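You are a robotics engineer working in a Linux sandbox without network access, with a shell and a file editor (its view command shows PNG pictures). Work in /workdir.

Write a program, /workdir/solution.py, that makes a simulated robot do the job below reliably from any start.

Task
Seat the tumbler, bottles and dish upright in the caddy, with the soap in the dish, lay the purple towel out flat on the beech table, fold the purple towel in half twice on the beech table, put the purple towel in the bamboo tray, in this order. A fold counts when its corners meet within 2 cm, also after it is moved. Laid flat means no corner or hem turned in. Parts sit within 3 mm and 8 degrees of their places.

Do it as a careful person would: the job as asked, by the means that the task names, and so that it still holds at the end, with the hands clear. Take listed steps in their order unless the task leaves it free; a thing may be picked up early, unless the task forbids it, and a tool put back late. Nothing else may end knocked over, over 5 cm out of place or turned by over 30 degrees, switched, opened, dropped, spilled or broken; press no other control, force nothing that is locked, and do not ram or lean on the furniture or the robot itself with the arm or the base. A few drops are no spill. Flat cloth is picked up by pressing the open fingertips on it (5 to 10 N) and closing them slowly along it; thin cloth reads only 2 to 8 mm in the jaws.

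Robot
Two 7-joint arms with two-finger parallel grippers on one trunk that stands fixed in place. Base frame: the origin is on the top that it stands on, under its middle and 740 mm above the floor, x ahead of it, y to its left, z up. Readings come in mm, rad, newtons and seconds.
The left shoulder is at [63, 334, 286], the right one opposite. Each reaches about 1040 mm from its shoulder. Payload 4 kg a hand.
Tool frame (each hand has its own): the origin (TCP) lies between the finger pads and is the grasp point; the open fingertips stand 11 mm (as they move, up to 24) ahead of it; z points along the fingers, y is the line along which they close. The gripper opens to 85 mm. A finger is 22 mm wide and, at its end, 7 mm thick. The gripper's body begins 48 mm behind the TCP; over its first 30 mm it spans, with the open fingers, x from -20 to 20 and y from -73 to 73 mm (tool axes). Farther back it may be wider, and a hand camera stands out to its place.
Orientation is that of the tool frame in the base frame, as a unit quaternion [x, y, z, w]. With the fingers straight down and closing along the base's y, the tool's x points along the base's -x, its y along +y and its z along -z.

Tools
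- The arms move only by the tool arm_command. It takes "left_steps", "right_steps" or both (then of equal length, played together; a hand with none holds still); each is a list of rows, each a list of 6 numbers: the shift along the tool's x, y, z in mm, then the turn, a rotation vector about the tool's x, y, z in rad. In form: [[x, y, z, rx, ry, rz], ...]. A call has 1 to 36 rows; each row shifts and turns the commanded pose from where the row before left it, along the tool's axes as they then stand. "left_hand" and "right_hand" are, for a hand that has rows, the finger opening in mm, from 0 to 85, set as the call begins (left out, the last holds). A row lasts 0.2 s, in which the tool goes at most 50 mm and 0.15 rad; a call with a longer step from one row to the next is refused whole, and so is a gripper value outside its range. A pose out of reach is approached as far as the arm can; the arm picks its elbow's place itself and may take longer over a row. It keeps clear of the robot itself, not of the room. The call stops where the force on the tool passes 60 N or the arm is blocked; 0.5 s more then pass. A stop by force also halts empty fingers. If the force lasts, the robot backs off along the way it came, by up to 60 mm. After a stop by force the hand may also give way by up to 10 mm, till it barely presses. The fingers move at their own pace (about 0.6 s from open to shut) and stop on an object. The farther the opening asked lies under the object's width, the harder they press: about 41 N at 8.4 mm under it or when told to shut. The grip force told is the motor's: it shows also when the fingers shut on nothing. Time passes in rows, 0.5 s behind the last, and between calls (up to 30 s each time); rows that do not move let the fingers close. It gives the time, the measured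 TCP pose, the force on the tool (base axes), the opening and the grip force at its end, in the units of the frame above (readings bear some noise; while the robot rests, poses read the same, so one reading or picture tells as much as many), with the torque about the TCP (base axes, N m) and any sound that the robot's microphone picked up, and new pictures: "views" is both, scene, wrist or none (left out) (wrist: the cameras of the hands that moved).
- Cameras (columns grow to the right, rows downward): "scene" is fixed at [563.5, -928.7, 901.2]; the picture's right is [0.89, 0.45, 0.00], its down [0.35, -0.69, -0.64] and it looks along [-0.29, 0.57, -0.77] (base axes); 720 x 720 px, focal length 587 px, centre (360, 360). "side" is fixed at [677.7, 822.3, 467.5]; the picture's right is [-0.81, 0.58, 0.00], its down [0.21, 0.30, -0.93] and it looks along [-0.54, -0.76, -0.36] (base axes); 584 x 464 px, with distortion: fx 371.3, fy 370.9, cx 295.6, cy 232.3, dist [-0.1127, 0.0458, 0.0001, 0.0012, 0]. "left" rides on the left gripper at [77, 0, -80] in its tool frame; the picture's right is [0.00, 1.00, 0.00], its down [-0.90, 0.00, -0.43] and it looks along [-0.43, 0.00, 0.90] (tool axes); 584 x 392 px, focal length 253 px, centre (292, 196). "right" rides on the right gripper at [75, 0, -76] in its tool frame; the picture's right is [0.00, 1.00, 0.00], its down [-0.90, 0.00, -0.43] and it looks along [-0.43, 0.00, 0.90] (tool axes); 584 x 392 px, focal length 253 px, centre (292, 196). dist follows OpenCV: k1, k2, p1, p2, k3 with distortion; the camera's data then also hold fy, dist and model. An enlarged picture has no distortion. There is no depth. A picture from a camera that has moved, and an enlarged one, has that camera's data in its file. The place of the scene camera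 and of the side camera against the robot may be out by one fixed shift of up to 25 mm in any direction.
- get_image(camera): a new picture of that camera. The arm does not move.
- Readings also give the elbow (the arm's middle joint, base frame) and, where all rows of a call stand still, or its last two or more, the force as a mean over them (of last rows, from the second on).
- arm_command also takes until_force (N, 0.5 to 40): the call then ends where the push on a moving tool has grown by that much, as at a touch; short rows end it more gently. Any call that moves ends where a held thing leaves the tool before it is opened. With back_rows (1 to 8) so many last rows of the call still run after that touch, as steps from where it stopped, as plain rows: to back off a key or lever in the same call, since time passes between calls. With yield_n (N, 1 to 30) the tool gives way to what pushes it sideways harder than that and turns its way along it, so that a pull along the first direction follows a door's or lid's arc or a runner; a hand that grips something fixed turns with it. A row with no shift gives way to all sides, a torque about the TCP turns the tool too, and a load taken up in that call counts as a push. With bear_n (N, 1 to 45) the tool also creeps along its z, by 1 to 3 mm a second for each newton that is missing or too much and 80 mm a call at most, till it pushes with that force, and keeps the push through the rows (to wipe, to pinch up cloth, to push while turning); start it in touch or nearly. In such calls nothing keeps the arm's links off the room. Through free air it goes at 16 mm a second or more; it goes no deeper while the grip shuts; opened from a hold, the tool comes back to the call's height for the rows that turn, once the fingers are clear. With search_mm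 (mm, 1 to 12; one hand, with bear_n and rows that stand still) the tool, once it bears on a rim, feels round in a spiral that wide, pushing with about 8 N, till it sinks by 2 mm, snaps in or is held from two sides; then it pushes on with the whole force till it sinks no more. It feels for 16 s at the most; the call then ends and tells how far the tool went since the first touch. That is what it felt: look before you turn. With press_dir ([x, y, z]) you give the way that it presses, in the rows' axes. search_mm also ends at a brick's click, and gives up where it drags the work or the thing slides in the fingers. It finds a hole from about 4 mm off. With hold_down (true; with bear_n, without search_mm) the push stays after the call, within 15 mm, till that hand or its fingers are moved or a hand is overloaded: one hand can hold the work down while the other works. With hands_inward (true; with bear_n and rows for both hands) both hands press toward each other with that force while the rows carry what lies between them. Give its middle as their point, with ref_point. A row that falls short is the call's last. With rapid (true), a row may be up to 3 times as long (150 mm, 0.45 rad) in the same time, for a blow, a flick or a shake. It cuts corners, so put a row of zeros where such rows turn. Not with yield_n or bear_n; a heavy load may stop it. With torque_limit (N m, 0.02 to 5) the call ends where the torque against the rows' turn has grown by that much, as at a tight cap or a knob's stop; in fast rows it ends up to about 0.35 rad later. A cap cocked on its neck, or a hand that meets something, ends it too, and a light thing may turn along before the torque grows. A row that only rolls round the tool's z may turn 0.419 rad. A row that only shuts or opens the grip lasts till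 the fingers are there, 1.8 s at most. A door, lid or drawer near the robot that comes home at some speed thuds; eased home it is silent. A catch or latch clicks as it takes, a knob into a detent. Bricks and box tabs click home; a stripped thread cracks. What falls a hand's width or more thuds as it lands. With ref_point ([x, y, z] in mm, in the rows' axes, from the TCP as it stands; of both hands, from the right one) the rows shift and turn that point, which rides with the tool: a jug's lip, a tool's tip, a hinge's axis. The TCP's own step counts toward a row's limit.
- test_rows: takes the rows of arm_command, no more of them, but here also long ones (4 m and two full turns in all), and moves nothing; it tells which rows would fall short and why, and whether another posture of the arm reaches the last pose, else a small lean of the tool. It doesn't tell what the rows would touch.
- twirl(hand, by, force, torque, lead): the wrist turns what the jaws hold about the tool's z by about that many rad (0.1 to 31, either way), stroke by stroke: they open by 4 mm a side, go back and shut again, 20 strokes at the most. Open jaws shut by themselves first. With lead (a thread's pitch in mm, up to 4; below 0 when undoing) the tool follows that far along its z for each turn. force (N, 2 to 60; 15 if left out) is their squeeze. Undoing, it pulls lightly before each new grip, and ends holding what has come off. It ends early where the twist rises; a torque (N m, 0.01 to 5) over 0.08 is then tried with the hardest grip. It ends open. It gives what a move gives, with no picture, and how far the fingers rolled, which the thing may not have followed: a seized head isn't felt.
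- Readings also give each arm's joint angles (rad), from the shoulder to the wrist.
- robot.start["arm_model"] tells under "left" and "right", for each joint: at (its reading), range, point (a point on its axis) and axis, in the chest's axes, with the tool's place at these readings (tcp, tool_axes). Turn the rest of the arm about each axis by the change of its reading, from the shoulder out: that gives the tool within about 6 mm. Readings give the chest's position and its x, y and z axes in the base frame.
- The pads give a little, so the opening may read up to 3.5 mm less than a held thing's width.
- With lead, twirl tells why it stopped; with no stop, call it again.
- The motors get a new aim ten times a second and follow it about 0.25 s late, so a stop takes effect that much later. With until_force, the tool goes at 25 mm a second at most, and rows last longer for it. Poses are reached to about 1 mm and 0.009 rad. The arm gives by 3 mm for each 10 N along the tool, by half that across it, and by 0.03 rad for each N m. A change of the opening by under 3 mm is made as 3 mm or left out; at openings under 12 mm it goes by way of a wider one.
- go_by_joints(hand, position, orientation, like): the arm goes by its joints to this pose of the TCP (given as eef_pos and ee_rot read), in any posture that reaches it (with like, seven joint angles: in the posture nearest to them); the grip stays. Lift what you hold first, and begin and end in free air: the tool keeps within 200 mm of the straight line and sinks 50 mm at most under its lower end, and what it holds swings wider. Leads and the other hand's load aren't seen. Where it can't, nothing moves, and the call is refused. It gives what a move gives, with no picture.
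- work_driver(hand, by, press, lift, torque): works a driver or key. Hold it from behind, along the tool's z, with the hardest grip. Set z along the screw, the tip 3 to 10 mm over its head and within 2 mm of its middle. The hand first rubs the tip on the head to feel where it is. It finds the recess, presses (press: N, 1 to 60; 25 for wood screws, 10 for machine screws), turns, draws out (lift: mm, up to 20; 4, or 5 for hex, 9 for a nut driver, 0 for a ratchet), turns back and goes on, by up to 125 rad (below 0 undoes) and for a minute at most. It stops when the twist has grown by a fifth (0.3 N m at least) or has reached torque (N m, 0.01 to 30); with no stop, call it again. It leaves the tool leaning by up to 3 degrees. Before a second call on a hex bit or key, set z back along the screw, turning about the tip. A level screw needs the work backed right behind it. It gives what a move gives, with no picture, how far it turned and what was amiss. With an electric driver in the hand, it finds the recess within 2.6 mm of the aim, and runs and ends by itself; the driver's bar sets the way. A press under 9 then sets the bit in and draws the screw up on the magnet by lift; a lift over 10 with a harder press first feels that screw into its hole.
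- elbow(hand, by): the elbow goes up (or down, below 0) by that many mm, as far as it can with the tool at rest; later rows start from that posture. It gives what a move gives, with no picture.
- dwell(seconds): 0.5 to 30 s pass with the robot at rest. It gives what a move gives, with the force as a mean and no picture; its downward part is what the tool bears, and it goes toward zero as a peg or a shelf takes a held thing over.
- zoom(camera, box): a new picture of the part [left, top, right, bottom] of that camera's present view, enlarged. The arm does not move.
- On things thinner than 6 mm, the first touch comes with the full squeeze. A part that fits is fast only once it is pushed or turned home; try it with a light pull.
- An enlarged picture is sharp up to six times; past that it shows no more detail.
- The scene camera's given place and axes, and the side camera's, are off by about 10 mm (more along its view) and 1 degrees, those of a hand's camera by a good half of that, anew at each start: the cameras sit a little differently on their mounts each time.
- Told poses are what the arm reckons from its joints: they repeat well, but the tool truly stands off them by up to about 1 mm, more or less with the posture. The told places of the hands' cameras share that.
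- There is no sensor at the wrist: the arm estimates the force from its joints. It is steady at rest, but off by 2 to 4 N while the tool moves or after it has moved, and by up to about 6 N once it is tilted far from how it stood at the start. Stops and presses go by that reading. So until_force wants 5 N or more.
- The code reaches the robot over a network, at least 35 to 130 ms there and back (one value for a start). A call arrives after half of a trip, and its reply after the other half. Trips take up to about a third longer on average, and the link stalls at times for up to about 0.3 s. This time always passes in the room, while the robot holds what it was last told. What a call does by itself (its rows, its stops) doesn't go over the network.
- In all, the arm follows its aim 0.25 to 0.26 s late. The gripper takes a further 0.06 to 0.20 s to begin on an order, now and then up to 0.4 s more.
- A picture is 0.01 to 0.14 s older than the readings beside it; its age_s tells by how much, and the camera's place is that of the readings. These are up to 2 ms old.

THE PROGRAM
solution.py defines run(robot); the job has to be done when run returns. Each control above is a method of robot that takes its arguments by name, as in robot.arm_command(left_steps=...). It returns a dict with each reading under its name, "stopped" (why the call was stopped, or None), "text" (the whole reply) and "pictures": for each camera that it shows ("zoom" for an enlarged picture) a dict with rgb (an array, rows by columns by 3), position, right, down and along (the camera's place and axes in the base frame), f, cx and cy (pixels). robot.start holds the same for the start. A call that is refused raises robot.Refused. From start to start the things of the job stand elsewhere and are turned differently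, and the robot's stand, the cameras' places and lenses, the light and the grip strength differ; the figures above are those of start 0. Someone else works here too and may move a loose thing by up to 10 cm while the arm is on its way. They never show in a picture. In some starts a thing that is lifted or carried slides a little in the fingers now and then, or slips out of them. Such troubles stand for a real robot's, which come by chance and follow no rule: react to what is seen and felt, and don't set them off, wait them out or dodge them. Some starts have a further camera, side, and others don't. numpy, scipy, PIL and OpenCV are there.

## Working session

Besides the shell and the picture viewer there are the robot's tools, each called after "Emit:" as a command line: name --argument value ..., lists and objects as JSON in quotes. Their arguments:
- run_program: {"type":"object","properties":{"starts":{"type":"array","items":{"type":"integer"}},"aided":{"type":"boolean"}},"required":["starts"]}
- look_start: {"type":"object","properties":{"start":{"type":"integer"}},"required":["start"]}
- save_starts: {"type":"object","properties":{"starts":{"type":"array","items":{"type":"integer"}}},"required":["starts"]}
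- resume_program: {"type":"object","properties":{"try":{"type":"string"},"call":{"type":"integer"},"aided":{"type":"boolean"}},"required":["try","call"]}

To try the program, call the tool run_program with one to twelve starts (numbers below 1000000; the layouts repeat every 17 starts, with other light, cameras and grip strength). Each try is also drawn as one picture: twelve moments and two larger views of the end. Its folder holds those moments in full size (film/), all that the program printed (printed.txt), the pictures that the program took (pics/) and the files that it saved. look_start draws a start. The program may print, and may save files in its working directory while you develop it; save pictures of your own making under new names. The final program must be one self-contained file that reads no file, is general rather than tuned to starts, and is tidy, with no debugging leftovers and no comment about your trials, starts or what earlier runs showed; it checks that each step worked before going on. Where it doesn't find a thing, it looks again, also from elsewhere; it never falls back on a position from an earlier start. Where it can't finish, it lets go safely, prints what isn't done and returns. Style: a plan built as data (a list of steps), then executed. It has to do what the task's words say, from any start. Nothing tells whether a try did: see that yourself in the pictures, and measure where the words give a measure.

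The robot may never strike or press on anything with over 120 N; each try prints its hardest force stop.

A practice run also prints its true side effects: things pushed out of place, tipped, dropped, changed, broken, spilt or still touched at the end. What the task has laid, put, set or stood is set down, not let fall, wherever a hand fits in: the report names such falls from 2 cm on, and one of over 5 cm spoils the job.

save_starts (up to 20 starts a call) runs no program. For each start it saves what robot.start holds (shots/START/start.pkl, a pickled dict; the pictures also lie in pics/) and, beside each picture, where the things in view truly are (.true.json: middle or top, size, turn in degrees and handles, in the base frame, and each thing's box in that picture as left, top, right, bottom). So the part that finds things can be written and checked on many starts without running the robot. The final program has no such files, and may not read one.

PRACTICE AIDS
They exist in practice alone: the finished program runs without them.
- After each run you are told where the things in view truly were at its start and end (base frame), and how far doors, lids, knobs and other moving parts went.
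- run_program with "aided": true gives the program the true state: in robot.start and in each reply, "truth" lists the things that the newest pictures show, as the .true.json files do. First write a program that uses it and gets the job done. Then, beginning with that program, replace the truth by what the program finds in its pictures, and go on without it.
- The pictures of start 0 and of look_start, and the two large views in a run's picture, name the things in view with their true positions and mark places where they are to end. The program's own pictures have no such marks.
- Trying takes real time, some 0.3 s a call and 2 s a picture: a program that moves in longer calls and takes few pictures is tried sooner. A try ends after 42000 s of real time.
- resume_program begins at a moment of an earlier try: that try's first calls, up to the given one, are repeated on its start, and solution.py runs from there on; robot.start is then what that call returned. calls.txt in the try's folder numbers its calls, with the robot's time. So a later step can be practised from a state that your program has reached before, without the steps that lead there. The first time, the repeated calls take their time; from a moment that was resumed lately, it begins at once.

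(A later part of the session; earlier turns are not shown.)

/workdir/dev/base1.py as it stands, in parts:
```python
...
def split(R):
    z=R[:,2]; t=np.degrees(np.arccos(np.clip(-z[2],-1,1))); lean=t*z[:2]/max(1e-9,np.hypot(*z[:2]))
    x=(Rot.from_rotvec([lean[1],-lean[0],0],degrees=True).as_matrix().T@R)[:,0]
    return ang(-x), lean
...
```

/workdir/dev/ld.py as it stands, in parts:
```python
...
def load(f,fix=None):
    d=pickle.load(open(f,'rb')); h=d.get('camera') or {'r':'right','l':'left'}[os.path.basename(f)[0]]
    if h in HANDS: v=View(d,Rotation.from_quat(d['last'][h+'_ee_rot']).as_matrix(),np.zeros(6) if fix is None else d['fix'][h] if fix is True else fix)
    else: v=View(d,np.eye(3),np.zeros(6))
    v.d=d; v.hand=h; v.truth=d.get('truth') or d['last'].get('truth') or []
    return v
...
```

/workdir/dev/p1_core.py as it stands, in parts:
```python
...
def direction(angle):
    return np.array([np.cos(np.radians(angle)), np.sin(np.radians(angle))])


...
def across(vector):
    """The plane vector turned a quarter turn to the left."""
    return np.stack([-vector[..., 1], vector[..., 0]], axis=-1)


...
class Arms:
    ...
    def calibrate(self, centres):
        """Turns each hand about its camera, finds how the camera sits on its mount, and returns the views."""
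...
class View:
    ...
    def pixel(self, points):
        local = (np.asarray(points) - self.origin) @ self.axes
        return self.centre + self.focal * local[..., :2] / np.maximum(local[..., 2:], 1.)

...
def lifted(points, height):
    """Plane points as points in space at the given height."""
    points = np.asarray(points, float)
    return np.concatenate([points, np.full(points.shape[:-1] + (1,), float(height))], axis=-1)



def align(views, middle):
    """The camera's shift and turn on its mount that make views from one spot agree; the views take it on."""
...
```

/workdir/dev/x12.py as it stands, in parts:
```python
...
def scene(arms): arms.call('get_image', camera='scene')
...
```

```bash
cd /workdir; cat dev/x12.py dev/dbg.py dev/ld.py dev/fake.py
```

```text
DRAG = 7
def scene(arms): arms.call('get_image', camera='scene')
def flatten(w):
    arms = w.arms; opens = 0; lays = 0; way = direction(180)
    for attempt in range(10):
        try:
            o = w.survey()
            log('RECT', o.rectangle(), int(o.area), [(c.point.round().tolist(), round(c.angle)) for c in o.corners(60, 120)], own(arms))
            if w.is_flat(o): return o
            if arms.state['time'] > 270: return None
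            edges = o.edges() if o.area > 90000 and lays < 4 else []
            log('EDGES', [(e.start.round().tolist(), e.end.round().tolist(), e.whole, round(length(e.end - e.start))) for e in edges])
            rear = [e for e in edges if e.whole and not e.is_long and across(unit(e.end - e.start))[0] > 0.9]
            if rear and way is not None and way[0] > 0.9:
                print('drag'); way = None; w.draw_back(rear[0]); continue
            plans = [(2 * e.whole + length(e.end - e.start) % 400 / 1000 - 1.5 * e.is_long, *w.plan_lay(o, e)) for e in edges]
            plans = [(m - wy @ (direction(0) if way is None else way), p, wy) for m, p, wy in plans if p]
            if plans:
                merit, plan, way = max(plans, key=lambda p: p[0]); lays += 1; print('lay', round(merit, 2), round(bearing(way)))
                w.drape(plan, PINCH_TAKES * way)
            else:
                opens += 1; lays = 0; print('open'); way = direction(180)
                w.open_up(o, opens - 1)
        except Trouble as t:
            log('TROUBLE', t); print('trouble', str(t)[:60]); scene(arms); w.put_down()
_carry = TowelWork.carry
def carry(self, paths, **k):
    _carry(self, paths, **k)
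    if max(self.arms.position(h)[2] for h in paths) > 230 and not {'take_tip', 'hand_over', 'hang_from', 'lay_diagonal'} & set(callers()): scene(self.arms)
TowelWork.carry = carry
_tt = TowelWork.take_tip
def take_tip(self, hand):
    d = _tt(self, hand); log('TIP', d); print('tip', round(d), round(self.arms.opening(hand), 1)); return d
TowelWork.take_tip = take_tip
_mp = meeting_point
def meeting_point(o, r):
    p = _mp(o, r); log('MEET', p); return p
def gaps(arms):
    c = np.array(own(arms)[0], float); return {f'{i}{j}': int(length(c[i, :2] - c[j, :2])) for i in range(4) for j in range(i)}
def folds(w, o, tray, k):
    arms = w.arms; T = [0, 0, 25, 25, 0, 25][k]
    m, u, sz = o.rectangle(); v = across(u); half = sz[1] / 2 - 16
    w.drape(w.plan_drape([m - half * v, m + half * v], (565, w.flat_y), (300, w.flat_y), 220, tip=-T), (-25, 0))
    o = w.survey(8, (400, w.flat_y)); log('FOLD1', o.rectangle(), own(arms), gaps(arms)); print('fold1', gaps(arms))
    m, u, sz = o.rectangle(); v = across(u); half = sz[0] / 2 - 20
    W, F = [(60, 8), (75, 12), (60, 14), (75, 8), (60, 8), (70, 10)][k]
    w.drape(w.plan_drape([m - half * u, m + half * u], (m[0], w.high - 270), (m[0], w.high - 110), 150 - W / 2, 9, -T), (0, 25), W, F)
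    o = w.survey(14, (m[0], w.high - 170)); log('FOLD2', o.rectangle(), own(arms), gaps(arms)); print('fold2', gaps(arms))
    m, u, sz = o.rectangle(); v = across(u)
    W, inset, tip = [(70, 22, 15), (70, 40, 0), (60, 15, 15), (60, 40, 0), (80, 25, 15), (60, 30, 10)][k]
    c = m + (sz[1] / 2 - inset) * v; tc = np.array(tray['top'][:2]); tv = direction(tray['yaw']); tv = tv * np.sign(tv[1]); ta = bearing(tv) - 90; a = bearing(u)
    w.drape(w.plan_abreast(190, ([(c, z, a) for z in (200, 60, 16)], -tip * v),
                           ([(c - 30 * v, 100, a), (tc - 170 * tv, 170, ta), (tc - 100 * tv, 165, ta)], np.zeros(2)),
                           ([(tc - 20 * tv, 120, ta), (tc + 30 * tv, 65, ta), (tc + 55 * tv, 36, ta)], -tip * tv)), (0, 0), W)
    o = w.survey(20, tc); log('TRAY', o.rectangle(), tc, own(arms), gaps(arms)); print('tray', gaps(arms))
def run(robot):
    global DRAG
    arms = Arms(robot); low, high, tray = true_lane(arms); w = TowelWork(arms, low, high)
    cd = truth(arms, 'caddy')[0]
    k = {273: 0, 384: 2, 319: 3, 351: 4, 277: 5}.get(int(cd['centre'][0]), 1)
    if k == 0 and cd['centre'][1] < -380: k = 1
    DRAG = [7, 10][k % 2]
    try:
        ax = direction(cd['yaw'] + (90 if cd['size'][1] > cd['size'][0] else 0))
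        arms.obstacles = np.vstack([TRUNK_SHAPE, balls((*(cd['centre'][:2] - 110 * ax), 20), (*(cd['centre'][:2] + 110 * ax), 20), 45)])
        for h in HANDS: arms.unfold(h)
        if 0: arms.calibrate({RIGHT: np.array([350, -480, 380.]), LEFT: np.array([380, 60, 380.])}); log('FIX', {h: f.round(2).tolist() for h, f in arms.camera_fix.items()})
        o = flatten(w)
        if o is None: print('not flat'); return
        print('flat at', arms.state['time'])
        folds(w, o, tray, k)
    except Exception as t:
        log('TROUBLE', traceback.format_exc()); print('failed', str(t)[:80]); scene(arms)

# ======== development overlay
import sys, time, pickle, traceback
np.set_printoptions(precision=1, suppress=True, linewidth=200)
LOG = open('log.txt', 'w'); T0 = time.time(); COUNT = [0]
def log(*a): print(*a, file=LOG, flush=True)
def truth(arms, name): return [t for t in arms.state.get('truth') or [] if name in t['name']]
def own(arms):
    t = [t for t in truth(arms, 'towel') if 'own_corners' in t]
    return (np.array(t[0]['own_corners']).astype(int).tolist(), t[0]['lies_open']) if t else ''
def callers():
    f = sys._getframe(2); out = []
    while f and f.f_code.co_name != 'run':
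        if f.f_code.co_name not in ('move', 'call', 'grip', 'view', 'carry', '<dictcomp>', '<listcomp>', '<lambda>'): out.append(f.f_code.co_name)
        f = f.f_back
    return out[::-1]
_call = Arms.call
def call(self, name, **k):
    r = _call(self, name, **k); COUNT[0] += 1; who = callers(); self.tag = f"{COUNT[0]:03d}_" + '_'.join(who[-2:])
    if name in ('get_image', 'zoom'):
        p = list(r['pictures'].values())[0]
        pickle.dump(dict(p, camera=k['camera'], fix=dict(self.camera_fix), truth=r.get('truth'), last={k: v for k, v in self.state.items() if k not in ('pictures', 'arm_model')}), open(self.tag + '.pkl', 'wb'))
        cv2.imwrite(self.tag + '.png', p['rgb'][:, :, ::-1]); log(self.tag, 'PIC', k['camera'])
    else:
        hs = [h for h in HANDS if h + '_steps' in k or k.get('hand') == h]
        log(self.tag, f"t{r['time']:.0f}", *[f"{h[0].upper()}{self.position(h).round().astype(int).tolist()}w{self.opening(h):.1f}F{length(self.force(h)):.0f}" for h in hs],
            str(own(self)).replace(' ', '') if SHOW_TOWEL[0] else '', ('STOP ' + r['stopped'][:90]) if r.get('stopped') else '', r.get('sound') or '')
    return r
Arms.call = call
SHOW_TOWEL = [True]
def box(c, s, yaw): return np.array(c[:2]) + np.array([[i * s[0] / 2, j * s[1] / 2] for i in (-1, 1) for j in (-1, 1)]) @ turn([0, 0, yaw])[:2, :2].T
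def true_lane(arms):
    c, r = truth(arms, 'caddy')[0], truth(arms, 'tray')[0]
    return box(c['centre'], c['size'], c['yaw'])[:, 1].max(), box(r['top'], (200, 300), r['yaw'])[:, 1].min(), r
# loads the library parts and saved pictures for offline work
import pickle,glob,sys,os,numpy as np,cv2
exec(''.join(open('/workdir/dev/'+f).read() for f in ('p1_core.py','p2_caddy.py','p3_towel.py') if os.path.exists('/workdir/dev/'+f)))
np.set_printoptions(precision=1,suppress=True,linewidth=200)
def load(f,fix=None):
    d=pickle.load(open(f,'rb')); h=d.get('camera') or {'r':'right','l':'left'}[os.path.basename(f)[0]]
    if h in HANDS: v=View(d,Rotation.from_quat(d['last'][h+'_ee_rot']).as_matrix(),np.zeros(6) if fix is None else d['fix'][h] if fix is True else fix)
    else: v=View(d,np.eye(3),np.zeros(6))
    v.d=d; v.hand=h; v.truth=d.get('truth') or d['last'].get('truth') or []
    return v
def towel(v): return next((np.array(t['own_corners']) for t in v.truth if 'own_corners' in t),None)
# kinematic dry run: python dev/fake.py start  (pictures are synthetic: a flat towel) - catches plain bugs
import traceback,pickle,sys,json,glob,numpy as np
from scipy.spatial.transform import Rotation as Rot
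import os, solution as S; VERB=os.environ.get('V')
class Robot:
    class Refused(Exception): pass
    def __init__(s,k):
        s.start=pickle.load(open(f'/workdir/shots/{k}/start.pkl','rb')); s.st={k:v for k,v in s.start.items()}
        s.start['truth']=json.load(open(glob.glob(f'/workdir/shots/{k}/pics/*scene.true.json')[0]))['things']; s.st['truth']=s.start['truth']
    def fk(s,h,q):
        a=s.start['arm_model'][h]; R=np.eye(3); t=np.zeros(3); P=[];A=[]
        for k in range(7):
            p=R@a['point'][k]+t; ax=R@a['axis'][k]; ax/=np.linalg.norm(ax); P.append(p); A.append(ax)
            Q=Rot.from_rotvec(ax*(q[k]-a['at'][k])).as_matrix(); R=Q@R; t=Q@(t-p)+p
        c=np.array(s.start['chest position'])
        return R@a['tcp']+t+c, R@np.array(a['tool_axes']).T, np.array(P)+c, np.array(A)
    def ik(s,h,q,p,R,n=5,pull=.05):
        lo,hi=np.array(s.start['arm_model'][h]['range']).T
        for it in range(n):
            x,M,P,A=s.fk(h,q); e=np.r_[(p-x)/300,Rot.from_matrix(R@M.T).as_rotvec()]
            J=np.vstack([np.cross(A,x-P).T/300,A.T]); Ji=J.T@np.linalg.inv(J@J.T+1e-4*np.eye(6))
            g=np.zeros(7); g[2]=-pull*q[2]; g+=0.3*(np.maximum(lo+.15-q,0)-np.maximum(q-hi+.15,0))
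            q=np.clip(q+np.clip(Ji@e+(np.eye(7)-Ji@J)@g,-.3,.3),lo,hi)
        x,M,P,A=s.fk(h,q); return q,np.linalg.norm(p-x)+300*np.linalg.norm(Rot.from_matrix(R@M.T).as_rotvec()),P[3]
    def arm_command(s,**k):
        for h in('left','right'):
            if h+'_steps' in k:
                rows=np.array(k[h+'_steps']); assert 1<=len(rows)<=36
                assert np.linalg.norm(rows[:,:3],axis=1).max()<=50.01 and np.linalg.norm(rows[:,3:],axis=1).max()<=0.15
                p=np.array(s.st[h+'_eef_pos']); R=Rot.from_quat(s.st[h+'_ee_rot']); q=np.array(s.st[h+'_joint angles']); worst=(0,); back=(0,)
                for r in rows:
                    p=p+R.apply(r[:3]); R=R*Rot.from_rotvec(r[3:]); q,e,el=s.ik(h,q,p,R.as_matrix(),3)
                    worst=max(worst,(round(e),p.round().tolist(),np.degrees(q).round().astype(int).tolist())); back=min(back,(round(el[0]),p.round().tolist()))
                who=[f.name for f in traceback.extract_stack()[:-1] if f.name not in('call','move','carry','T','<lambda>','<module>')][-2:]
                if VERB: print('   ',h[0],who,p.round(),np.degrees(q).round(),S.pose_of(p,R.as_matrix())[1:])
                if worst[0]>12: print('  LIMIT',h,worst,who)
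                if back[0]<-120: print('  ELBOW',h,back,who)
                s.st[h+'_eef_pos']=p.tolist(); s.st[h+'_ee_rot']=R.as_quat().tolist(); s.st[h+'_joint angles']=q.tolist(); s.st[h+'_elbow']=el.tolist()
                if h+'_hand' in k: s.st[h+'_opening']=max(k[h+'_hand'],5)
        s.st['time']+=1; return dict(s.st,stopped=None,text='')
    def elbow(s,hand,by):
        q,e,el=s.ik(hand,np.array(s.st[hand+'_joint angles']),np.array(s.st[hand+'_eef_pos']),Rot.from_quat(s.st[hand+'_ee_rot']).as_matrix(),25,.4)
        s.st[hand+'_joint angles']=q.tolist(); s.st[hand+'_elbow']=el.tolist(); return dict(s.st,stopped=None)
    def go_by_joints(s,hand,position,orientation,like): s.st[hand+'_eef_pos']=position; s.st[hand+'_ee_rot']=orientation; s.st[hand+'_joint angles']=s.ik(hand,np.array(like),np.array(position),Rot.from_quat(orientation).as_matrix(),40)[0].tolist(); return dict(s.st,stopped=None)
    def get_image(s,camera):
        p=dict(s.start['pictures'][camera])
        if camera in('left','right'):
            R0=Rot.from_quat(s.start[camera+'_ee_rot']); R=Rot.from_quat(s.st[camera+'_ee_rot'])*R0.inv()
            p['position']=R.apply(np.array(p['position'])-s.start[camera+'_eef_pos'])+s.st[camera+'_eef_pos']
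            for a in('right','down','along'): p[a]=R.apply(p[a])
            v,u=np.mgrid[:392,:584]+.5; d=p['along']+((u-p['cx'])/p['f'])[...,None]*p['right']+((v-p['cy'])/p['f'])[...,None]*p['down']
            q=p['position']+d*(-p['position'][2]/np.minimum(d[...,2],-.01))[...,None]
            u=S.direction(s.turn); m=(abs((q[...,:2]-s.mid)@u)<s.size[0]/2)&(abs((q[...,:2]-s.mid)@S.across(u))<s.size[1]/2)
            if abs(Rot.from_quat(s.st[camera+'_ee_rot']).as_matrix()[2,2])<.3:
                o=np.array(s.st[('left' if camera=='right' else 'right')+'_eef_pos']); t=(o[1]-p['position'][1])/d[...,1]; q=p['position']+d*t[...,None]
                m=(t>0)&(abs(q[...,0]-o[0])<np.minimum(q[...,2]-(o[2]-540),80))&(q[...,2]<o[2])
            p['rgb']=np.where(m[...,None],np.uint8([120,70,160]),np.uint8([200,180,140]))
        return dict(s.st,pictures={camera:p},stopped=None)
    size=(500,300); turn=0; mid=(310,-70)
```

```bash
cd /workdir; ls runs/002_start0 runs/002_start0/pics runs/004_start0 runs/004_start0/pics shots/0 shots/0/pics; cat shots/0/pics/*scene.true.json | head -c 3000; cat dev/mont.py dev/plan.py
```

```text
runs/002_start0:
calls.txt
film
film.png
l0.pkl
l1.pkl
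pics
printed.txt
r0.pkl
r1.pkl
r2.pkl
r3.pkl
solution.py

runs/002_start0/pics:
000_left.json
000_left.png
000_right.json
000_right.png
000_scene.json
000_scene.png
000_side.json
000_side.png
002_left.json
002_left.png
003_zoom.json
003_zoom.png
004_right.json
004_right.png
005_zoom.json
005_zoom.png
006_zoom.json
006_zoom.png
009_zoom.json
009_zoom.png

runs/004_start0:
calls.txt
film
film.png
l0.pkl
l1.pkl
l2.pkl
l3.pkl
pics
printed.txt
r0.pkl
r1.pkl
r2.pkl
r3.pkl
solution.py

runs/004_start0/pics:
000_left.json
000_left.png
000_right.json
000_right.png
000_scene.json
000_scene.png
000_side.json
000_side.png
002_right.json
002_right.png
003_left.json
003_left.png
006_right.json
006_right.png
007_left.json
007_left.png
009_right.json
009_right.png
010_left.json
010_left.png
013_right.json
013_right.png
014_left.json
014_left.png

shots/0:
pics
start.pkl

shots/0/pics:
000_left.json
000_left.png
000_left.true.json
000_right.json
000_right.png
000_right.true.json
000_scene.json
000_scene.png
000_scene.true.json
000_side.json
000_side.png
000_side.true.json
{"time_s": 0.0, "things": [{"name": "bamboo caddy", "centre": [273.0, -367.0, 22.0], "size": [74.0, 290.0, 32.0], "yaw": -72.0, "tilt": 0, "foot_top_z": [6.0, 38.0], "box": [275, 359, 438, 414]}, {"name": "teal tumbler", "centre": [206.0, -563.0, 50.0], "size": [54.0, 54.0, 88.0], "yaw": -65.0, "tilt": 0, "foot_top_z": [6.0, 94.0], "box": [246, 415, 285, 471]}, {"name": "travel bottle", "centre": [280.0, -485.0, 47.0], "size": [30.0, 30.0, 82.0], "yaw": 92.0, "tilt": 0, "foot_top_z": [6.0, 88.0], "box": [320, 407, 339, 446]}, {"name": "travel bottle", "centre": [292.0, -544.0, 47.0], "size": [30.0, 30.0, 82.0], "yaw": 147.0, "tilt": 0, "foot_top_z": [6.0, 88.0], "box": [309, 438, 329, 477]}, {"name": "travel bottle", "centre":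 [409.0, -617.0, 15.0], "size": [30.0, 30.0, 82.0], "yaw": -173.0, "tilt": 90, "foot_top_z": [-4.0, 35.0], "box": [348, 507, 381, 564]}, {"name": "china soap dish", "centre": [474.0, -509.0, 15.0], "size": [54.0, 76.0, 18.0], "yaw": 9.0, "tilt": 0, "foot_top_z": [6.0, 24.0], "box": [409, 469, 452, 521]}, {"name": "pink guest soap", "centre": [357.0, -483.0, 20.0], "size": [38.0, 58.0, 28.0], "yaw": 92.0, "tilt": 0, "foot_top_z": [6.0, 34.0], "box": [352, 434, 391, 469]}, {"name": "purple towel", "centre": [302.0, -131.0, 22.0], "corners": [[449.0, -93.0, 3.0], [286.0, -36.0, 45.0], [189.0, -192.0, 7.0], [365.0, -214.0, 18.0]], "top_z": 70.0, "own_corners": [[408.0, -120.0, 3.0], [247.0, -200.0, 3.0], [180.0, -143.0, 14.0], [431.0, -62.0, 5.0]], "lies_open": 0.25, "box": [358, 264, 498, 349]}, {"name": "beech table", "top": [180.0, -105.0, 0.0], "size": [1190.0, 780.0], "yaw": 90.0}, {"name": "towel tray", "top": [390.0, 270.0, 6.0], "size": [188.0, 288.0], "yaw": 80.0}]}import sys, cv2, numpy as np
# mont.py out cols scale files...
out, cols, sc = sys.argv[1], int(sys.argv[2]), float(sys.argv[3])
ims=[]
for f in sys.argv[4:]:
    im=cv2.imread(f)
    im=cv2.resize(im,None,fx=sc,fy=sc,interpolation=cv2.INTER_AREA if sc<1 else cv2.INTER_CUBIC)
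    cv2.putText(im,'/'.join(f.split('/')[-2:])[4:-4],(3,14),0,0.5,(0,255,255),1)
    ims.append(im)
h=max(i.shape[0] for i in ims); w=max(i.shape[1] for i in ims)
rows=(len(ims)+cols-1)//cols
W=np.zeros((rows*h,cols*w,3),np.uint8)
for k,i in enumerate(ims): W[k//cols*h:k//cols*h+i.shape[0],k%cols*w:k%cols*w+i.shape[1]]=i
cv2.imwrite(out,W)
# top views on a common grid: python dev/plan.py out cols scale x0 x1 y0 y1 files(.png or .pkl)
exec(open('/workdir/dev/ld.py').read())
out,cols,sc=sys.argv[1],int(sys.argv[2]),float(sys.argv[3]); x0,x1,y0,y1=map(float,sys.argv[4:8]); T=[]
for f in sys.argv[8:]:
    v=load(f[:-4]+'.pkl'); X,Y=np.meshgrid(np.arange(x0,x1,1/sc),np.arange(y1,y0,-1/sc))
    im=cv2.remap(v.rgb,v.pixel(lifted(np.stack([X,Y],-1),5)).astype(np.float32),None,cv2.INTER_CUBIC)
    m=(im[...,2]>im[...,1]+15)&(im[...,0]>im[...,1]+10)
    if m.any():
        g=im.astype(np.float32).mean(2); lo,hi=np.percentile(g[m],(0.5,99.5)); im=np.where(m[...,None],(np.clip((g-lo)/(hi-lo),0,1)*200+30)[...,None]*[.9,.7,1.1],im*.7).clip(0,255).astype(np.uint8)
    c=towel(v)
    for i,p in enumerate(c if c is not None else []):
        q=(int((p[0]-x0)*sc),int((y1-p[1])*sc)); cv2.circle(im,q,2,(255,0,0),-1); cv2.putText(im,str(i),(q[0]+3,q[1]-3),0,.4,(255,255,0))
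    cv2.putText(im,f.split('/')[-2][-6:]+'/'+f.split('/')[-1][:3],(2,12),0,.4,(0,255,255)); T.append(im)
while len(T)%cols: T.append(T[0]*0)
cv2.imwrite(out,np.vstack([np.hstack(T[i:i+cols]) for i in range(0,len(T),cols)])[:,:,::-1])
```

View /workdir/start0/pics/000_scene.png

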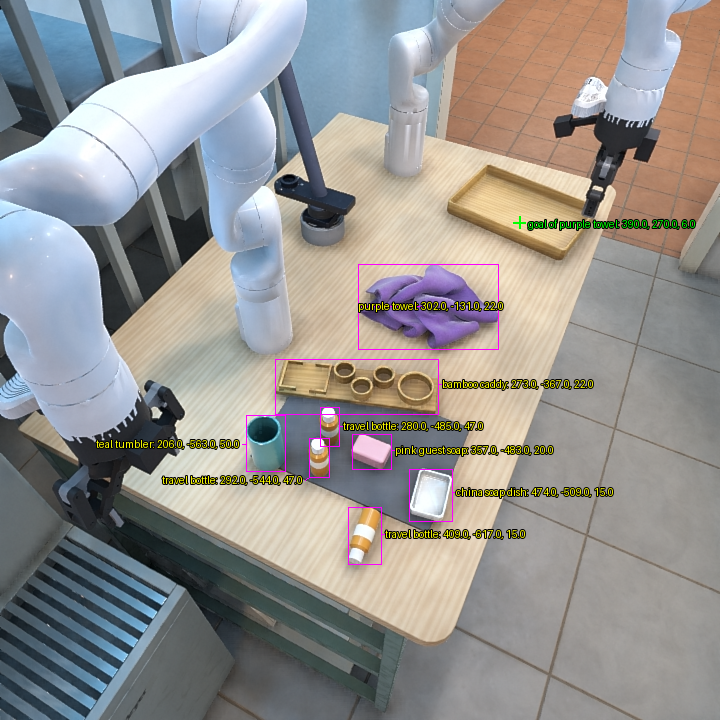

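```bash
cd /workdir; python dev/mont.py /tmp/a.png 2 1.0 runs/002_start0/pics/004_right.png runs/002_start0/pics/005_zoom.png runs/002_start0/pics/006_zoom.png runs/002_start0/pics/009_zoom.png; python -c "
import cv2,json
for n in ('004_right','005_zoom','006_zoom','009_zoom'):
    print(n,cv2.imread(f'runs/002_start0/pics/{n}.png').shape, open(f'runs/002_start0/pics/{n}.json').read()[:400])
"
python - <<'E'
import json,glob
for k in range(17):
    t=json.load(open(glob.glob(f'/workdir/shots/{k}/pics/*scene.true.json')[0]))['things']
    print(k,' '.join(f"{x['name'].split()[-1][:3]}({x['centre'][0]:.0f},{x['centre'][1]:.0f},{x['centre'][2]:.0f}|{x['yaw']:.0f},{x['tilt']})" for x in t if 'tilt' in x))
E
```

```text
004_right (392, 584, 3) {"position": [255.0, -500.3, 335.8], "right": [-0.0005, 1.0, -0.0007], "down": [0.903, 0.0008, 0.4298], "along": [0.4298, -0.0005, -0.903], "f": 252.9, "cx": 292.0, "cy": 196.0, "age_s": 0.055}
005_zoom (392, 584, 3) {"position": [255.0, -500.4, 335.8], "right": [-0.0005, 1.0, -0.0006], "down": [0.903, 0.0007, 0.4297], "along": [0.4297, -0.0004, -0.903], "f": 252.9, "cx": 292.0, "cy": 196.0, "age_s": 0.042}
006_zoom (392, 584, 3) {"position": [255.0, -500.4, 335.8], "right": [-0.0005, 1.0, -0.0005], "down": [0.903, 0.0007, 0.4297], "along": [0.4297, -0.0003, -0.903], "f": 413.0, "cx": 148.3, "cy": 320.1, "age_s": 0.029}
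009_zoom (392, 584, 3) {"position": [289.4, -445.0, 216.2], "right": [-1.0, 0.0015, -0.0001], "down": [0.0012, 0.9014, 0.4331], "along": [0.0008, 0.4331, -0.9014], "f": 252.9, "cx": 292.0, "cy": 196.0, "age_s": 0.056}
0 cad(273,-367,22|-72,0) tum(206,-563,50|-65,0) bot(280,-485,47|92,0) bot(292,-544,47|147,0) bot(409,-617,15|-173,90) dis(474,-509,15|9,0) soa(357,-483,20|92,0)
1 cad(273,-390,22|-100,0) tum(225,-599,47|7,8) bot(302,-490,47|90,0) bot(388,-548,47|101,0) bot(498,-631,15|-6,90) dis(471,-516,15|90,0) soa(379,-491,20|90,0) boa(354,-470,3|90,0)
2 cad(384,-378,22|85,0) tum(220,-476,50|62,0) bot(325,-457,47|85,0) bot(421,-540,47|-1,0) bot(367,-536,47|-9,0) dis(525,-496,15|113,0) soa(402,-464,20|85,0) boa(378,-442,3|85,0) tra(380,256,18|88,0)
3 cad(319,-377,22|66,0) tum(243,-520,50|90,0) bot(244,-629,15|175,90) bot(322,-598,41|22,0) bot(313,-526,47|-18,0) dis(413,-574,15|148,0) soa(529,-596,16|-77,9) boa(368,-474,3|90,0) tra(399,254,18|91,0)
4 cad(351,-465,22|88,0) tum(221,-568,50|88,0) bot(398,-678,41|-75,0) bot(373,-626,47|178,0) bot(349,-544,47|53,0) dis(510,-590,14|12,9) soa(87,-694,14|-4,0) tra(400,165,18|92,0) boa(348,-529,3|88,0)
5 cad(277,-403,22|101,0) tum(189,-601,48|-87,10) bot(277,-512,47|110,0) bot(311,-570,47|101,0) bot(498,-469,47|-6,0) dis(471,-573,14|-66,8) soa(374,-494,20|101,0) boa(345,-480,3|101,0) tra(402,273,18|94,0)
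6 cad(411,-389,22|91,0) tum(184,-579,48|-52,11) bot(248,-508,47|-4,0) bot(331,-638,15|4,90) bot(545,-574,41|168,0) dis(436,-581,15|175,0) soa(534,-511,18|-95,9) boa(361,-482,3|89,0)
7 cad(370,-411,22|90,0) tum(185,-505,47|109,8) bot(266,-497,47|-24,0) bot(285,-561,47|-46,0) bot(456,-633,15|-1,90) dis(509,-516,15|104,0) soa(386,-509,20|103,0) boa(370,-475,3|90,0) tra(400,259,18|89,0)
8 cad(265,-462,22|90,0) tum(246,-652,47|8,9) bot(242,-571,47|-114,0) bot(459,-683,15|-176,90) bot(316,-582,47|-23,0) dis(488,-570,15|90,0) soa(544,-469,18|73,9) boa(370,-525,3|90,0) tra(407,202,18|88,0)
9 cad(427,-397,22|95,0) tum(210,-505,50|116,0) bot(400,-600,41|91,0) bot(295,-616,15|-178,90) bot(469,-631,15|2,90) dis(538,-561,14|161,8) soa(395,-489,20|89,0) boa(370,-469,3|89,0)
10 cad(282,-350,20|-89,6) tum(242,-472,50|-117,0) bot(540,-600,41|-131,0) bot(214,-635,15|-3,90) bot(415,-563,47|178,0) dis(516,-462,15|0,0) soa(365,-514,20|175,0) boa(370,-475,3|90,0)
11 cad(311,-357,22|-113,3) tum(192,-599,47|109,7) bot(449,-536,47|56,0) bot(155,-495,15|89,90) bot(302,-631,15|5,90) dis(532,-539,15|-138,7) soa(392,-485,20|93,0) tra(378,291,18|93,0) boa(366,-467,3|93,0) sea(320,80,-184|90,0) shr(245,95,-170|90,0) bod(259,-105,-161|90,0) val(320,145,-166|90,0)
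12 cad(350,-380,22|87,0) tum(196,-555,48|6,13) bot(264,-472,47|180,0) bot(161,-485,15|92,90) bot(327,-528,47|143,0) dis(528,-493,15|34,8) soa(391,-486,20|93,0) boa(365,-467,3|93,0)
13 cad(379,-420,22|92,0) tum(237,-604,48|167,14) bot(330,-505,47|92,0) bot(233,-511,47|-107,0) bot(451,-638,15|-175,90) dis(524,-527,15|11,0) soa(415,-537,20|69,0) boa(381,-483,3|92,0)
14 cad(290,-367,22|-85,0) tum(307,-508,50|-112,0) bot(474,-462,47|-72,0) bot(211,-461,47|-110,0) bot(195,-587,41|176,0) dis(419,-588,13|42,4) soa(544,-587,14|-56,0) boa(354,-460,3|99,0)
15 cad(369,-411,22|86,0) tum(183,-573,48|-44,11) bot(152,-488,15|-92,90) bot(267,-480,47|178,0) bot(381,-561,47|86,0) dis(296,-581,14|-86,10) soa(455,-572,20|62,0)
16 cad(352,-383,22|-81,0) tum(257,-577,50|104,0) bot(311,-494,47|107,0) bot(231,-516,47|-50,0) bot(375,-534,47|160,0) dis(507,-496,15|126,0) soa(385,-471,20|107,0) boa(355,-460,3|107,0) tra(371,255,18|92,0)
```

View /tmp/a.png

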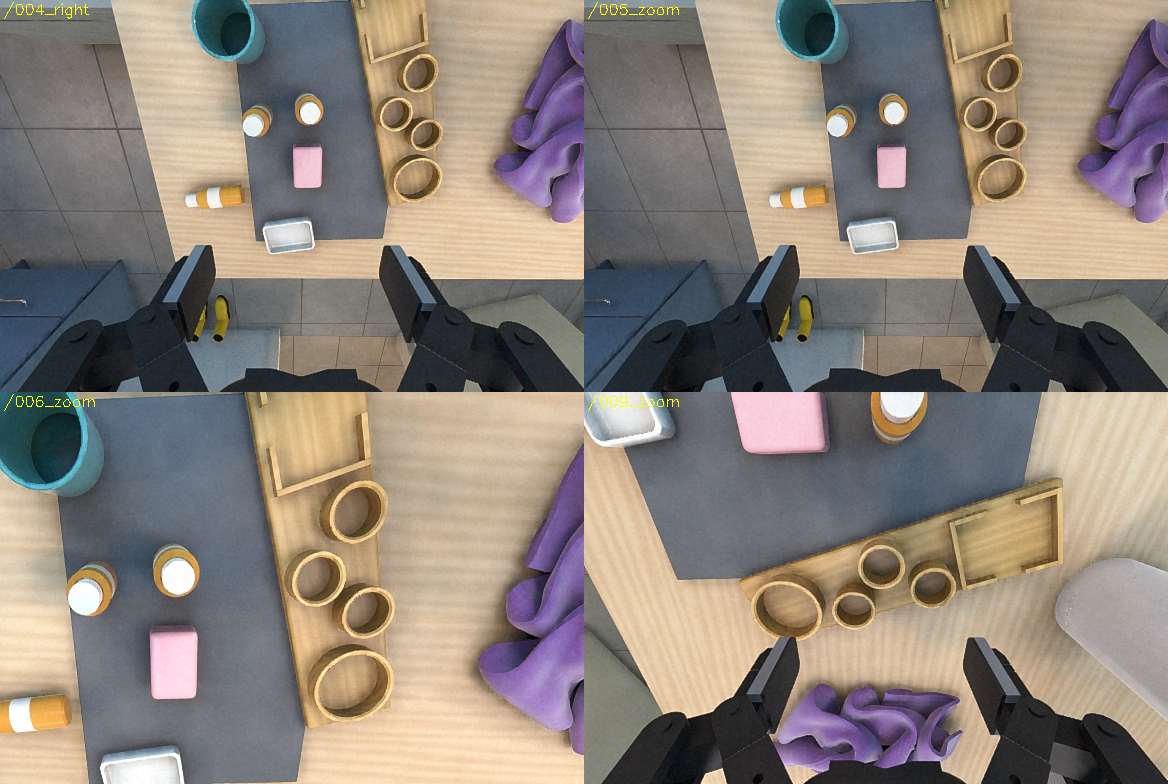

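```bash
cd /workdir; python dev/mont.py /tmp/a.png 3 0.8 $(for k in 0 1 2 3 4 5 6 7 8 9 10 11; do ls runs/004_start$k/pics/*right.png | sed -n 2p; done); cat runs/004_start0/solution.py | tail -30
```

```text
    def grip(s, h, w, n=1, **k):
        return s.call('arm_command', **{h + '_steps': [[0] * 6] * n, h + '_hand': w}, **k)
    def pic(s, cam, box=None, name=None):
        r = s.call('zoom', camera=cam, box=box) if box else s.call('get_image', camera=cam)
        p = r['pictures']['zoom' if box else cam]
        if name:
            pickle.dump(dict(p, truth=r.get('truth'), last={k:v for k,v in s.last.items() if k!='pictures'}), open(name + '.pkl', 'wb'))
        return p
    def towel(s):
        for t in s.last.get('truth', []):
            if 'towel' in t['name'] and 'own_corners' in t: return t
    def say(s, h, tag=''):
        l=s.last
        print(f"{tag} t={l['time']:.1f} real={time.time()-T0:.0f}", s.pos(h), 'F', l[h+'_contact_force'], 'open', l[h+'_opening'], l[h+'_grip_force'], l['stopped'], (s.towel() or {}).get('own_corners'), (s.towel() or {}).get('lies_open'))
T0=time.time()
def ext(w): return 24-(56.9-np.sqrt(3266-(w/2-5.5)**2))
def run(robot):
    g = Rig(robot)
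    T={t['name']:t for t in robot.start['truth']}
    dy=T['purple towel']['centre'][1]+131
    D=np.array([0,dy,0])
    seq=[(((340,-520,330),0,0),((330,80,330),0,0)),
         (((350,-560,340),90,0),((380,60,330),90,0)),
         (((430,-500,270),180,0),((430,120,270),180,0)),
         (((420,-600,220),120,-20),((450,20,220),110,-20)),
         ]
    for i,(r,l) in enumerate(seq):
        g.move(right=(r[0]+D,down(*r[1:])),left=(l[0]+D,down(*l[1:])),step=48,turn=0.149)
        g.say('right'); g.say('left'); print(g.last['right_joint angles'],g.last['left_joint angles'])
        g.pic('right',name=f'r{i}'); g.pic('left',name=f'l{i}')
```

View /tmp/a.png

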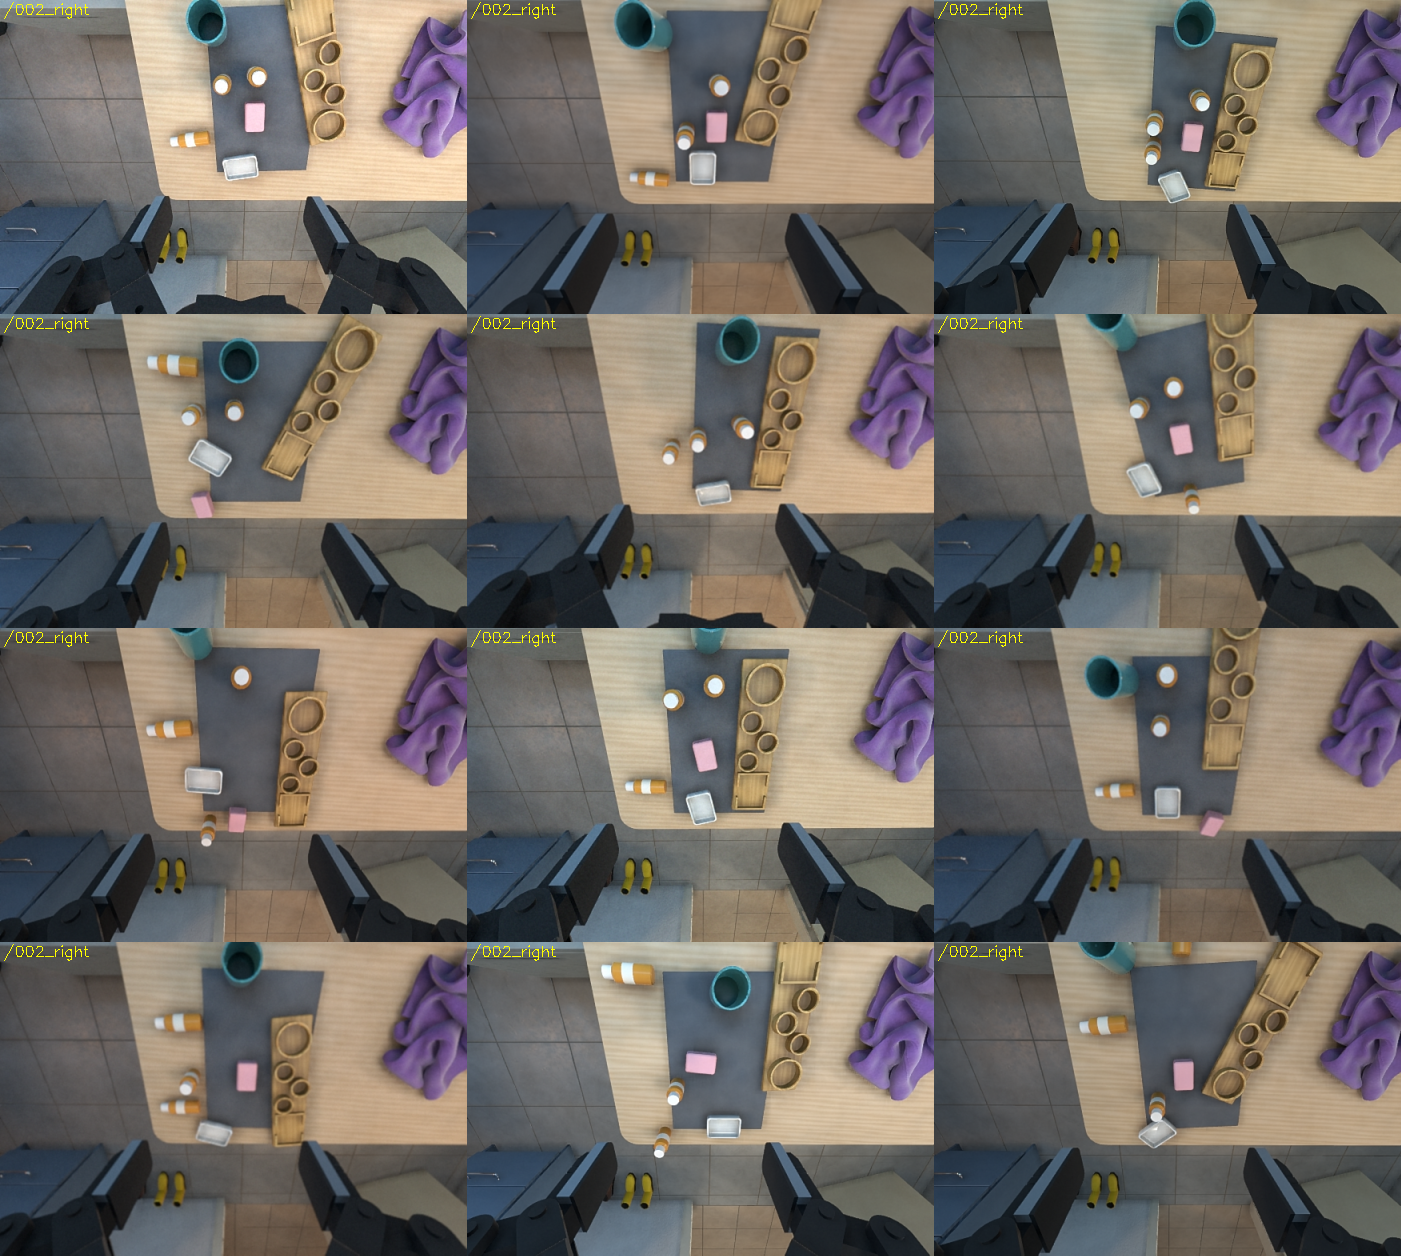

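```bash
cd /workdir; cat > /tmp/cad.py <<'E'
exec(open('/workdir/dev/ld.py').read())
T=[]
for f in ['runs/002_start0/r3.pkl','runs/002_start0/r2.pkl','runs/004_start2/r2.pkl','runs/004_start7/r2.pkl']:
    v=load(f); c=[t for t in v.truth if 'caddy' in t['name']][0]; print(c,v.origin,v.focal)
    u=direction(c['yaw']+90); w=across(u); sc=4
    X,Y=np.meshgrid(np.arange(-160,160,1/sc),np.arange(50,-50,-1/sc))
    P=np.array(c['centre'][:2])+X[...,None]*u+Y[...,None]*w
    im=cv2.remap(v.rgb,v.pixel(lifted(P,38)).astype(np.float32),None,cv2.INTER_CUBIC)
    for x in range(-150,151,50): cv2.line(im,(int((x+160)*sc),0),(int((x+160)*sc),12),(255,0,0))
    T.append(im)
cv2.imwrite('/tmp/a.png',np.vstack(T)[:,:,::-1])
E
python /tmp/cad.py
```

```text
{'name': 'bamboo caddy', 'centre': [273.0, -367.0, 22.0], 'size': [74.0, 290.0, 32.0], 'yaw': -72.0, 'tilt': 0, 'foot_top_z': [6.0, 38.0]} [ 289.4 -445.   216.2] 252.9
{'name': 'bamboo caddy', 'centre': [273.0, -367.0, 22.0], 'size': [74.0, 290.0, 32.0], 'yaw': -72.0, 'tilt': 0, 'foot_top_z': [6.0, 38.0]} [ 255.  -500.4  335.8] 413.0
{'name': 'bamboo caddy', 'centre': [384.0, -378.0, 22.0], 'size': [74.0, 290.0, 32.0], 'yaw': 85.0, 'tilt': 0, 'foot_top_z': [6.0, 38.0]} [ 506.6 -499.7  348.8] 252.9
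{'name': 'bamboo caddy', 'centre': [370.0, -411.0, 22.0], 'size': [74.0, 290.0, 32.0], 'yaw': 90.0, 'tilt': 0, 'foot_top_z': [6.0, 38.0]} [ 507.7 -501.1  348.8] 252.9
```

View /tmp/a.png

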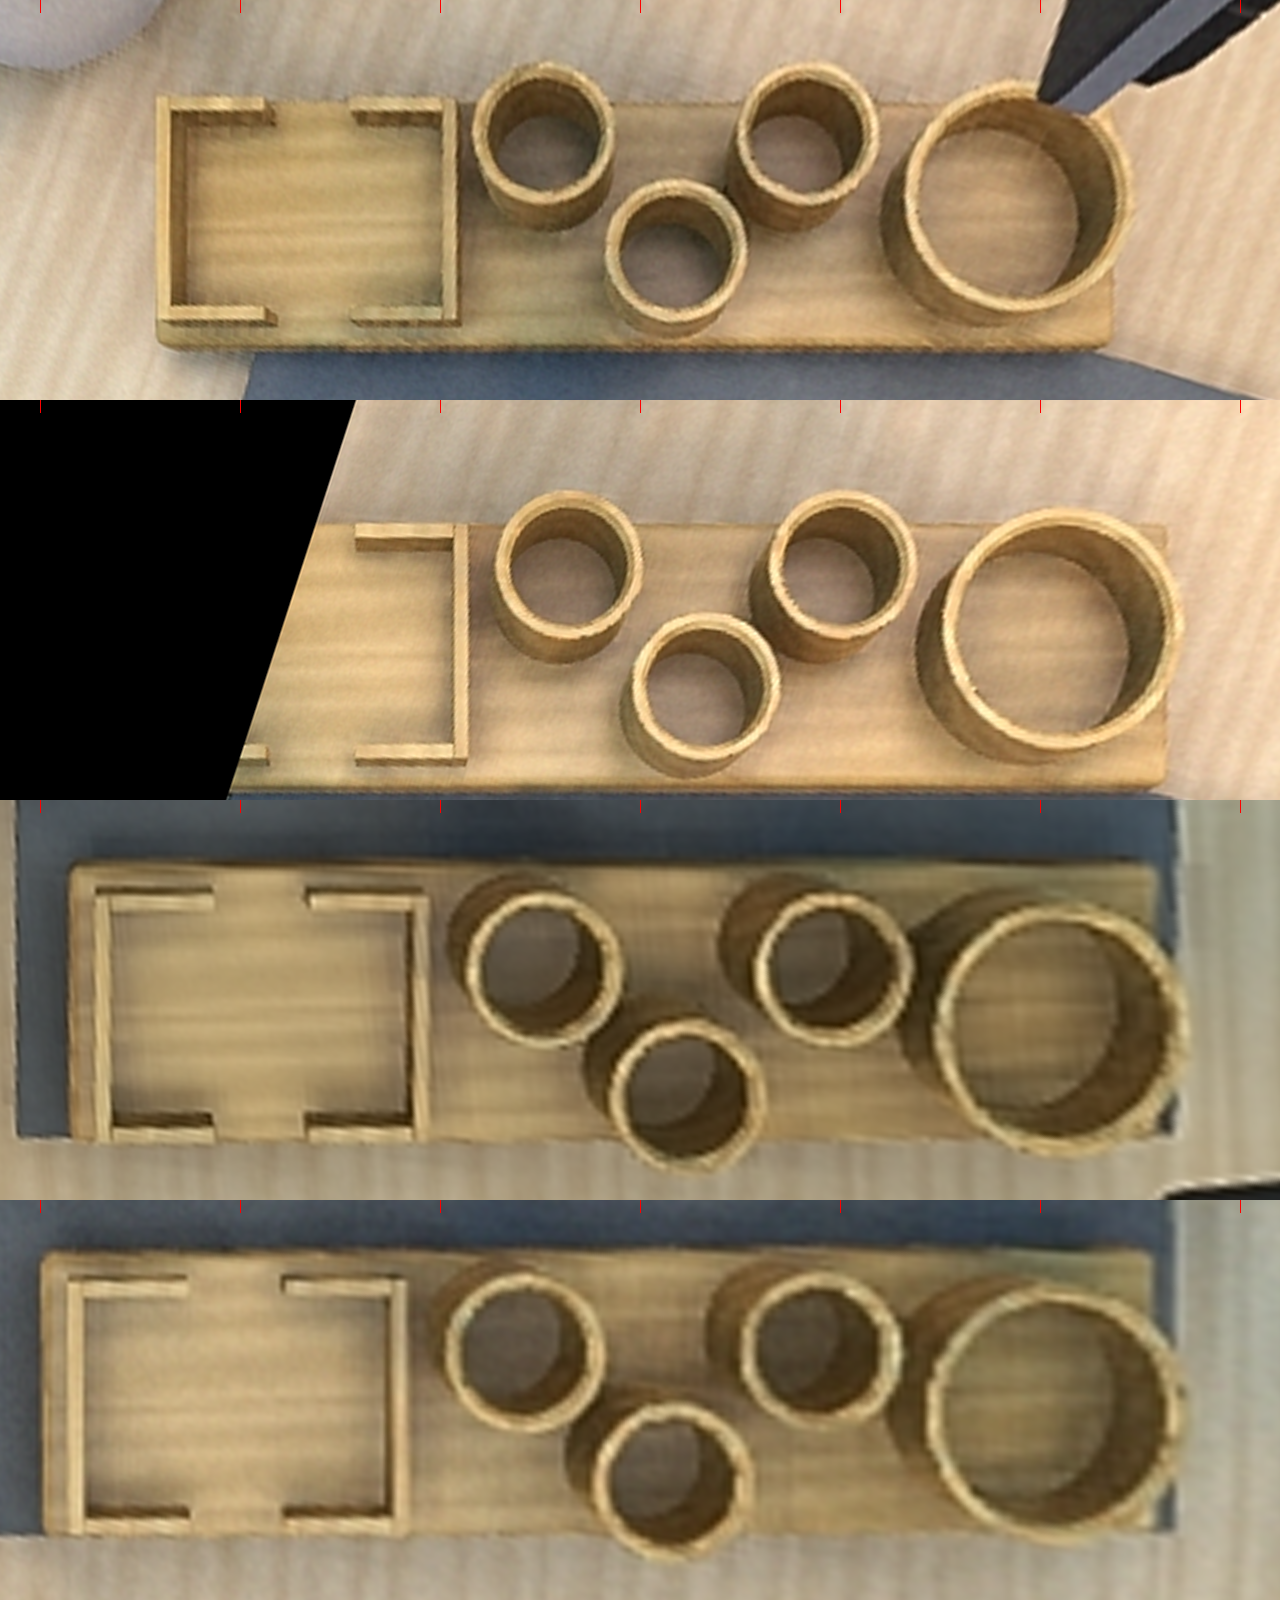

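```bash
cd /workdir; ls runs/010_start0/*calibrate*pkl; grep -h FIX runs/010_start*/log.txt; cat > /tmp/cad.py <<'E'
exec(open('/workdir/dev/ld.py').read())
T=[]
for k in range(6):
    vs=[load(f) for f in sorted(glob.glob(f'runs/010_start{k}/*calibrate.pkl'))]; vs=[v for v in vs if v.hand=='right']
    fix=align(vs,np.array([350,-480.])); print(k,fix)
    row=[]
    for v in (vs[0],vs[3]):
        c=[t for t in v.truth if 'caddy' in t['name']][0]
        u=direction(c['yaw']+90); w=across(u); sc=2
        X,Y=np.meshgrid(np.arange(-160,160,1/sc),np.arange(50,-50,-1/sc))
        P=np.array(c['centre'][:2])+X[...,None]*u+Y[...,None]*w
        im=cv2.remap(v.rgb,v.pixel(lifted(P,38)).astype(np.float32),None,cv2.INTER_CUBIC)
        for (x,y,r) in ((-26,16,18),(10,-16,18),(46,16,18),(106,0,31)): cv2.circle(im,(int((x+160)*sc),int((50-y)*sc)),r*sc,(255,0,0))
        row.append(im)
    T.append(np.hstack(row))
cv2.imwrite('/tmp/a.png',np.vstack(T)[:,:,::-1])
E
time python /tmp/cad.py
```

```text
runs/010_start0/002_calibrate.pkl
runs/010_start0/003_calibrate.pkl
runs/010_start0/005_calibrate.pkl
runs/010_start0/006_calibrate.pkl
runs/010_start0/008_calibrate.pkl
runs/010_start0/009_calibrate.pkl
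runs/010_start0/011_calibrate.pkl
runs/010_start0/012_calibrate.pkl
FIX {'left': [-0.21, 4.03, -9.77, 0.07, 0.02, 0.75], 'right': [10.94, -0.63, -16.07, 0.49, -0.11, 0.02]}
FIX {'left': [-3.35, -2.25, 1.87, 0.15, -0.35, -0.47], 'right': [-1.84, -0.15, 16.1, -0.02, 0.02, 0.07]}
FIX {'left': [-0.98, 3.65, -1.55, 1.02, -0.04, -0.23], 'right': [2.65, 12.05, 3.61, 0.57, -0.29, -0.07]}
FIX {'left': [-4.81, 4.82, 7.8, 0.08, -0.02, 0.72], 'right': [3.56, -6.8, 5.13, 0.06, 0.21, -0.21]}
FIX {'left': [-2.33, 1.9, 0.93, 0.13, 0.55, -0.21], 'right': [-1.48, -2.17, -6.14, -0.31, 0.21, -0.0]}
FIX {'left': [0.29, 6.3, -9.04, 0.56, -0.27, 0.25], 'right': [6.35, 4.8, -4.03, 0.77, -0.24, 0.1]}
0 [ 10.9  -0.6 -16.1   0.5  -0.1   0. ]
1 [-1.8 -0.1 16.1 -0.   0.   0.1]
2 [ 2.7 12.1  3.6  0.6 -0.3 -0.1]
3 [ 3.6 -6.8  5.1  0.1  0.2 -0.2]
4 [-1.5 -2.2 -6.1 -0.3  0.2 -0. ]
5 [ 6.4  4.8 -4.   0.8 -0.2  0.1]
real	0m24.782s
user	0m27.244s
sys	0m5.487s
```

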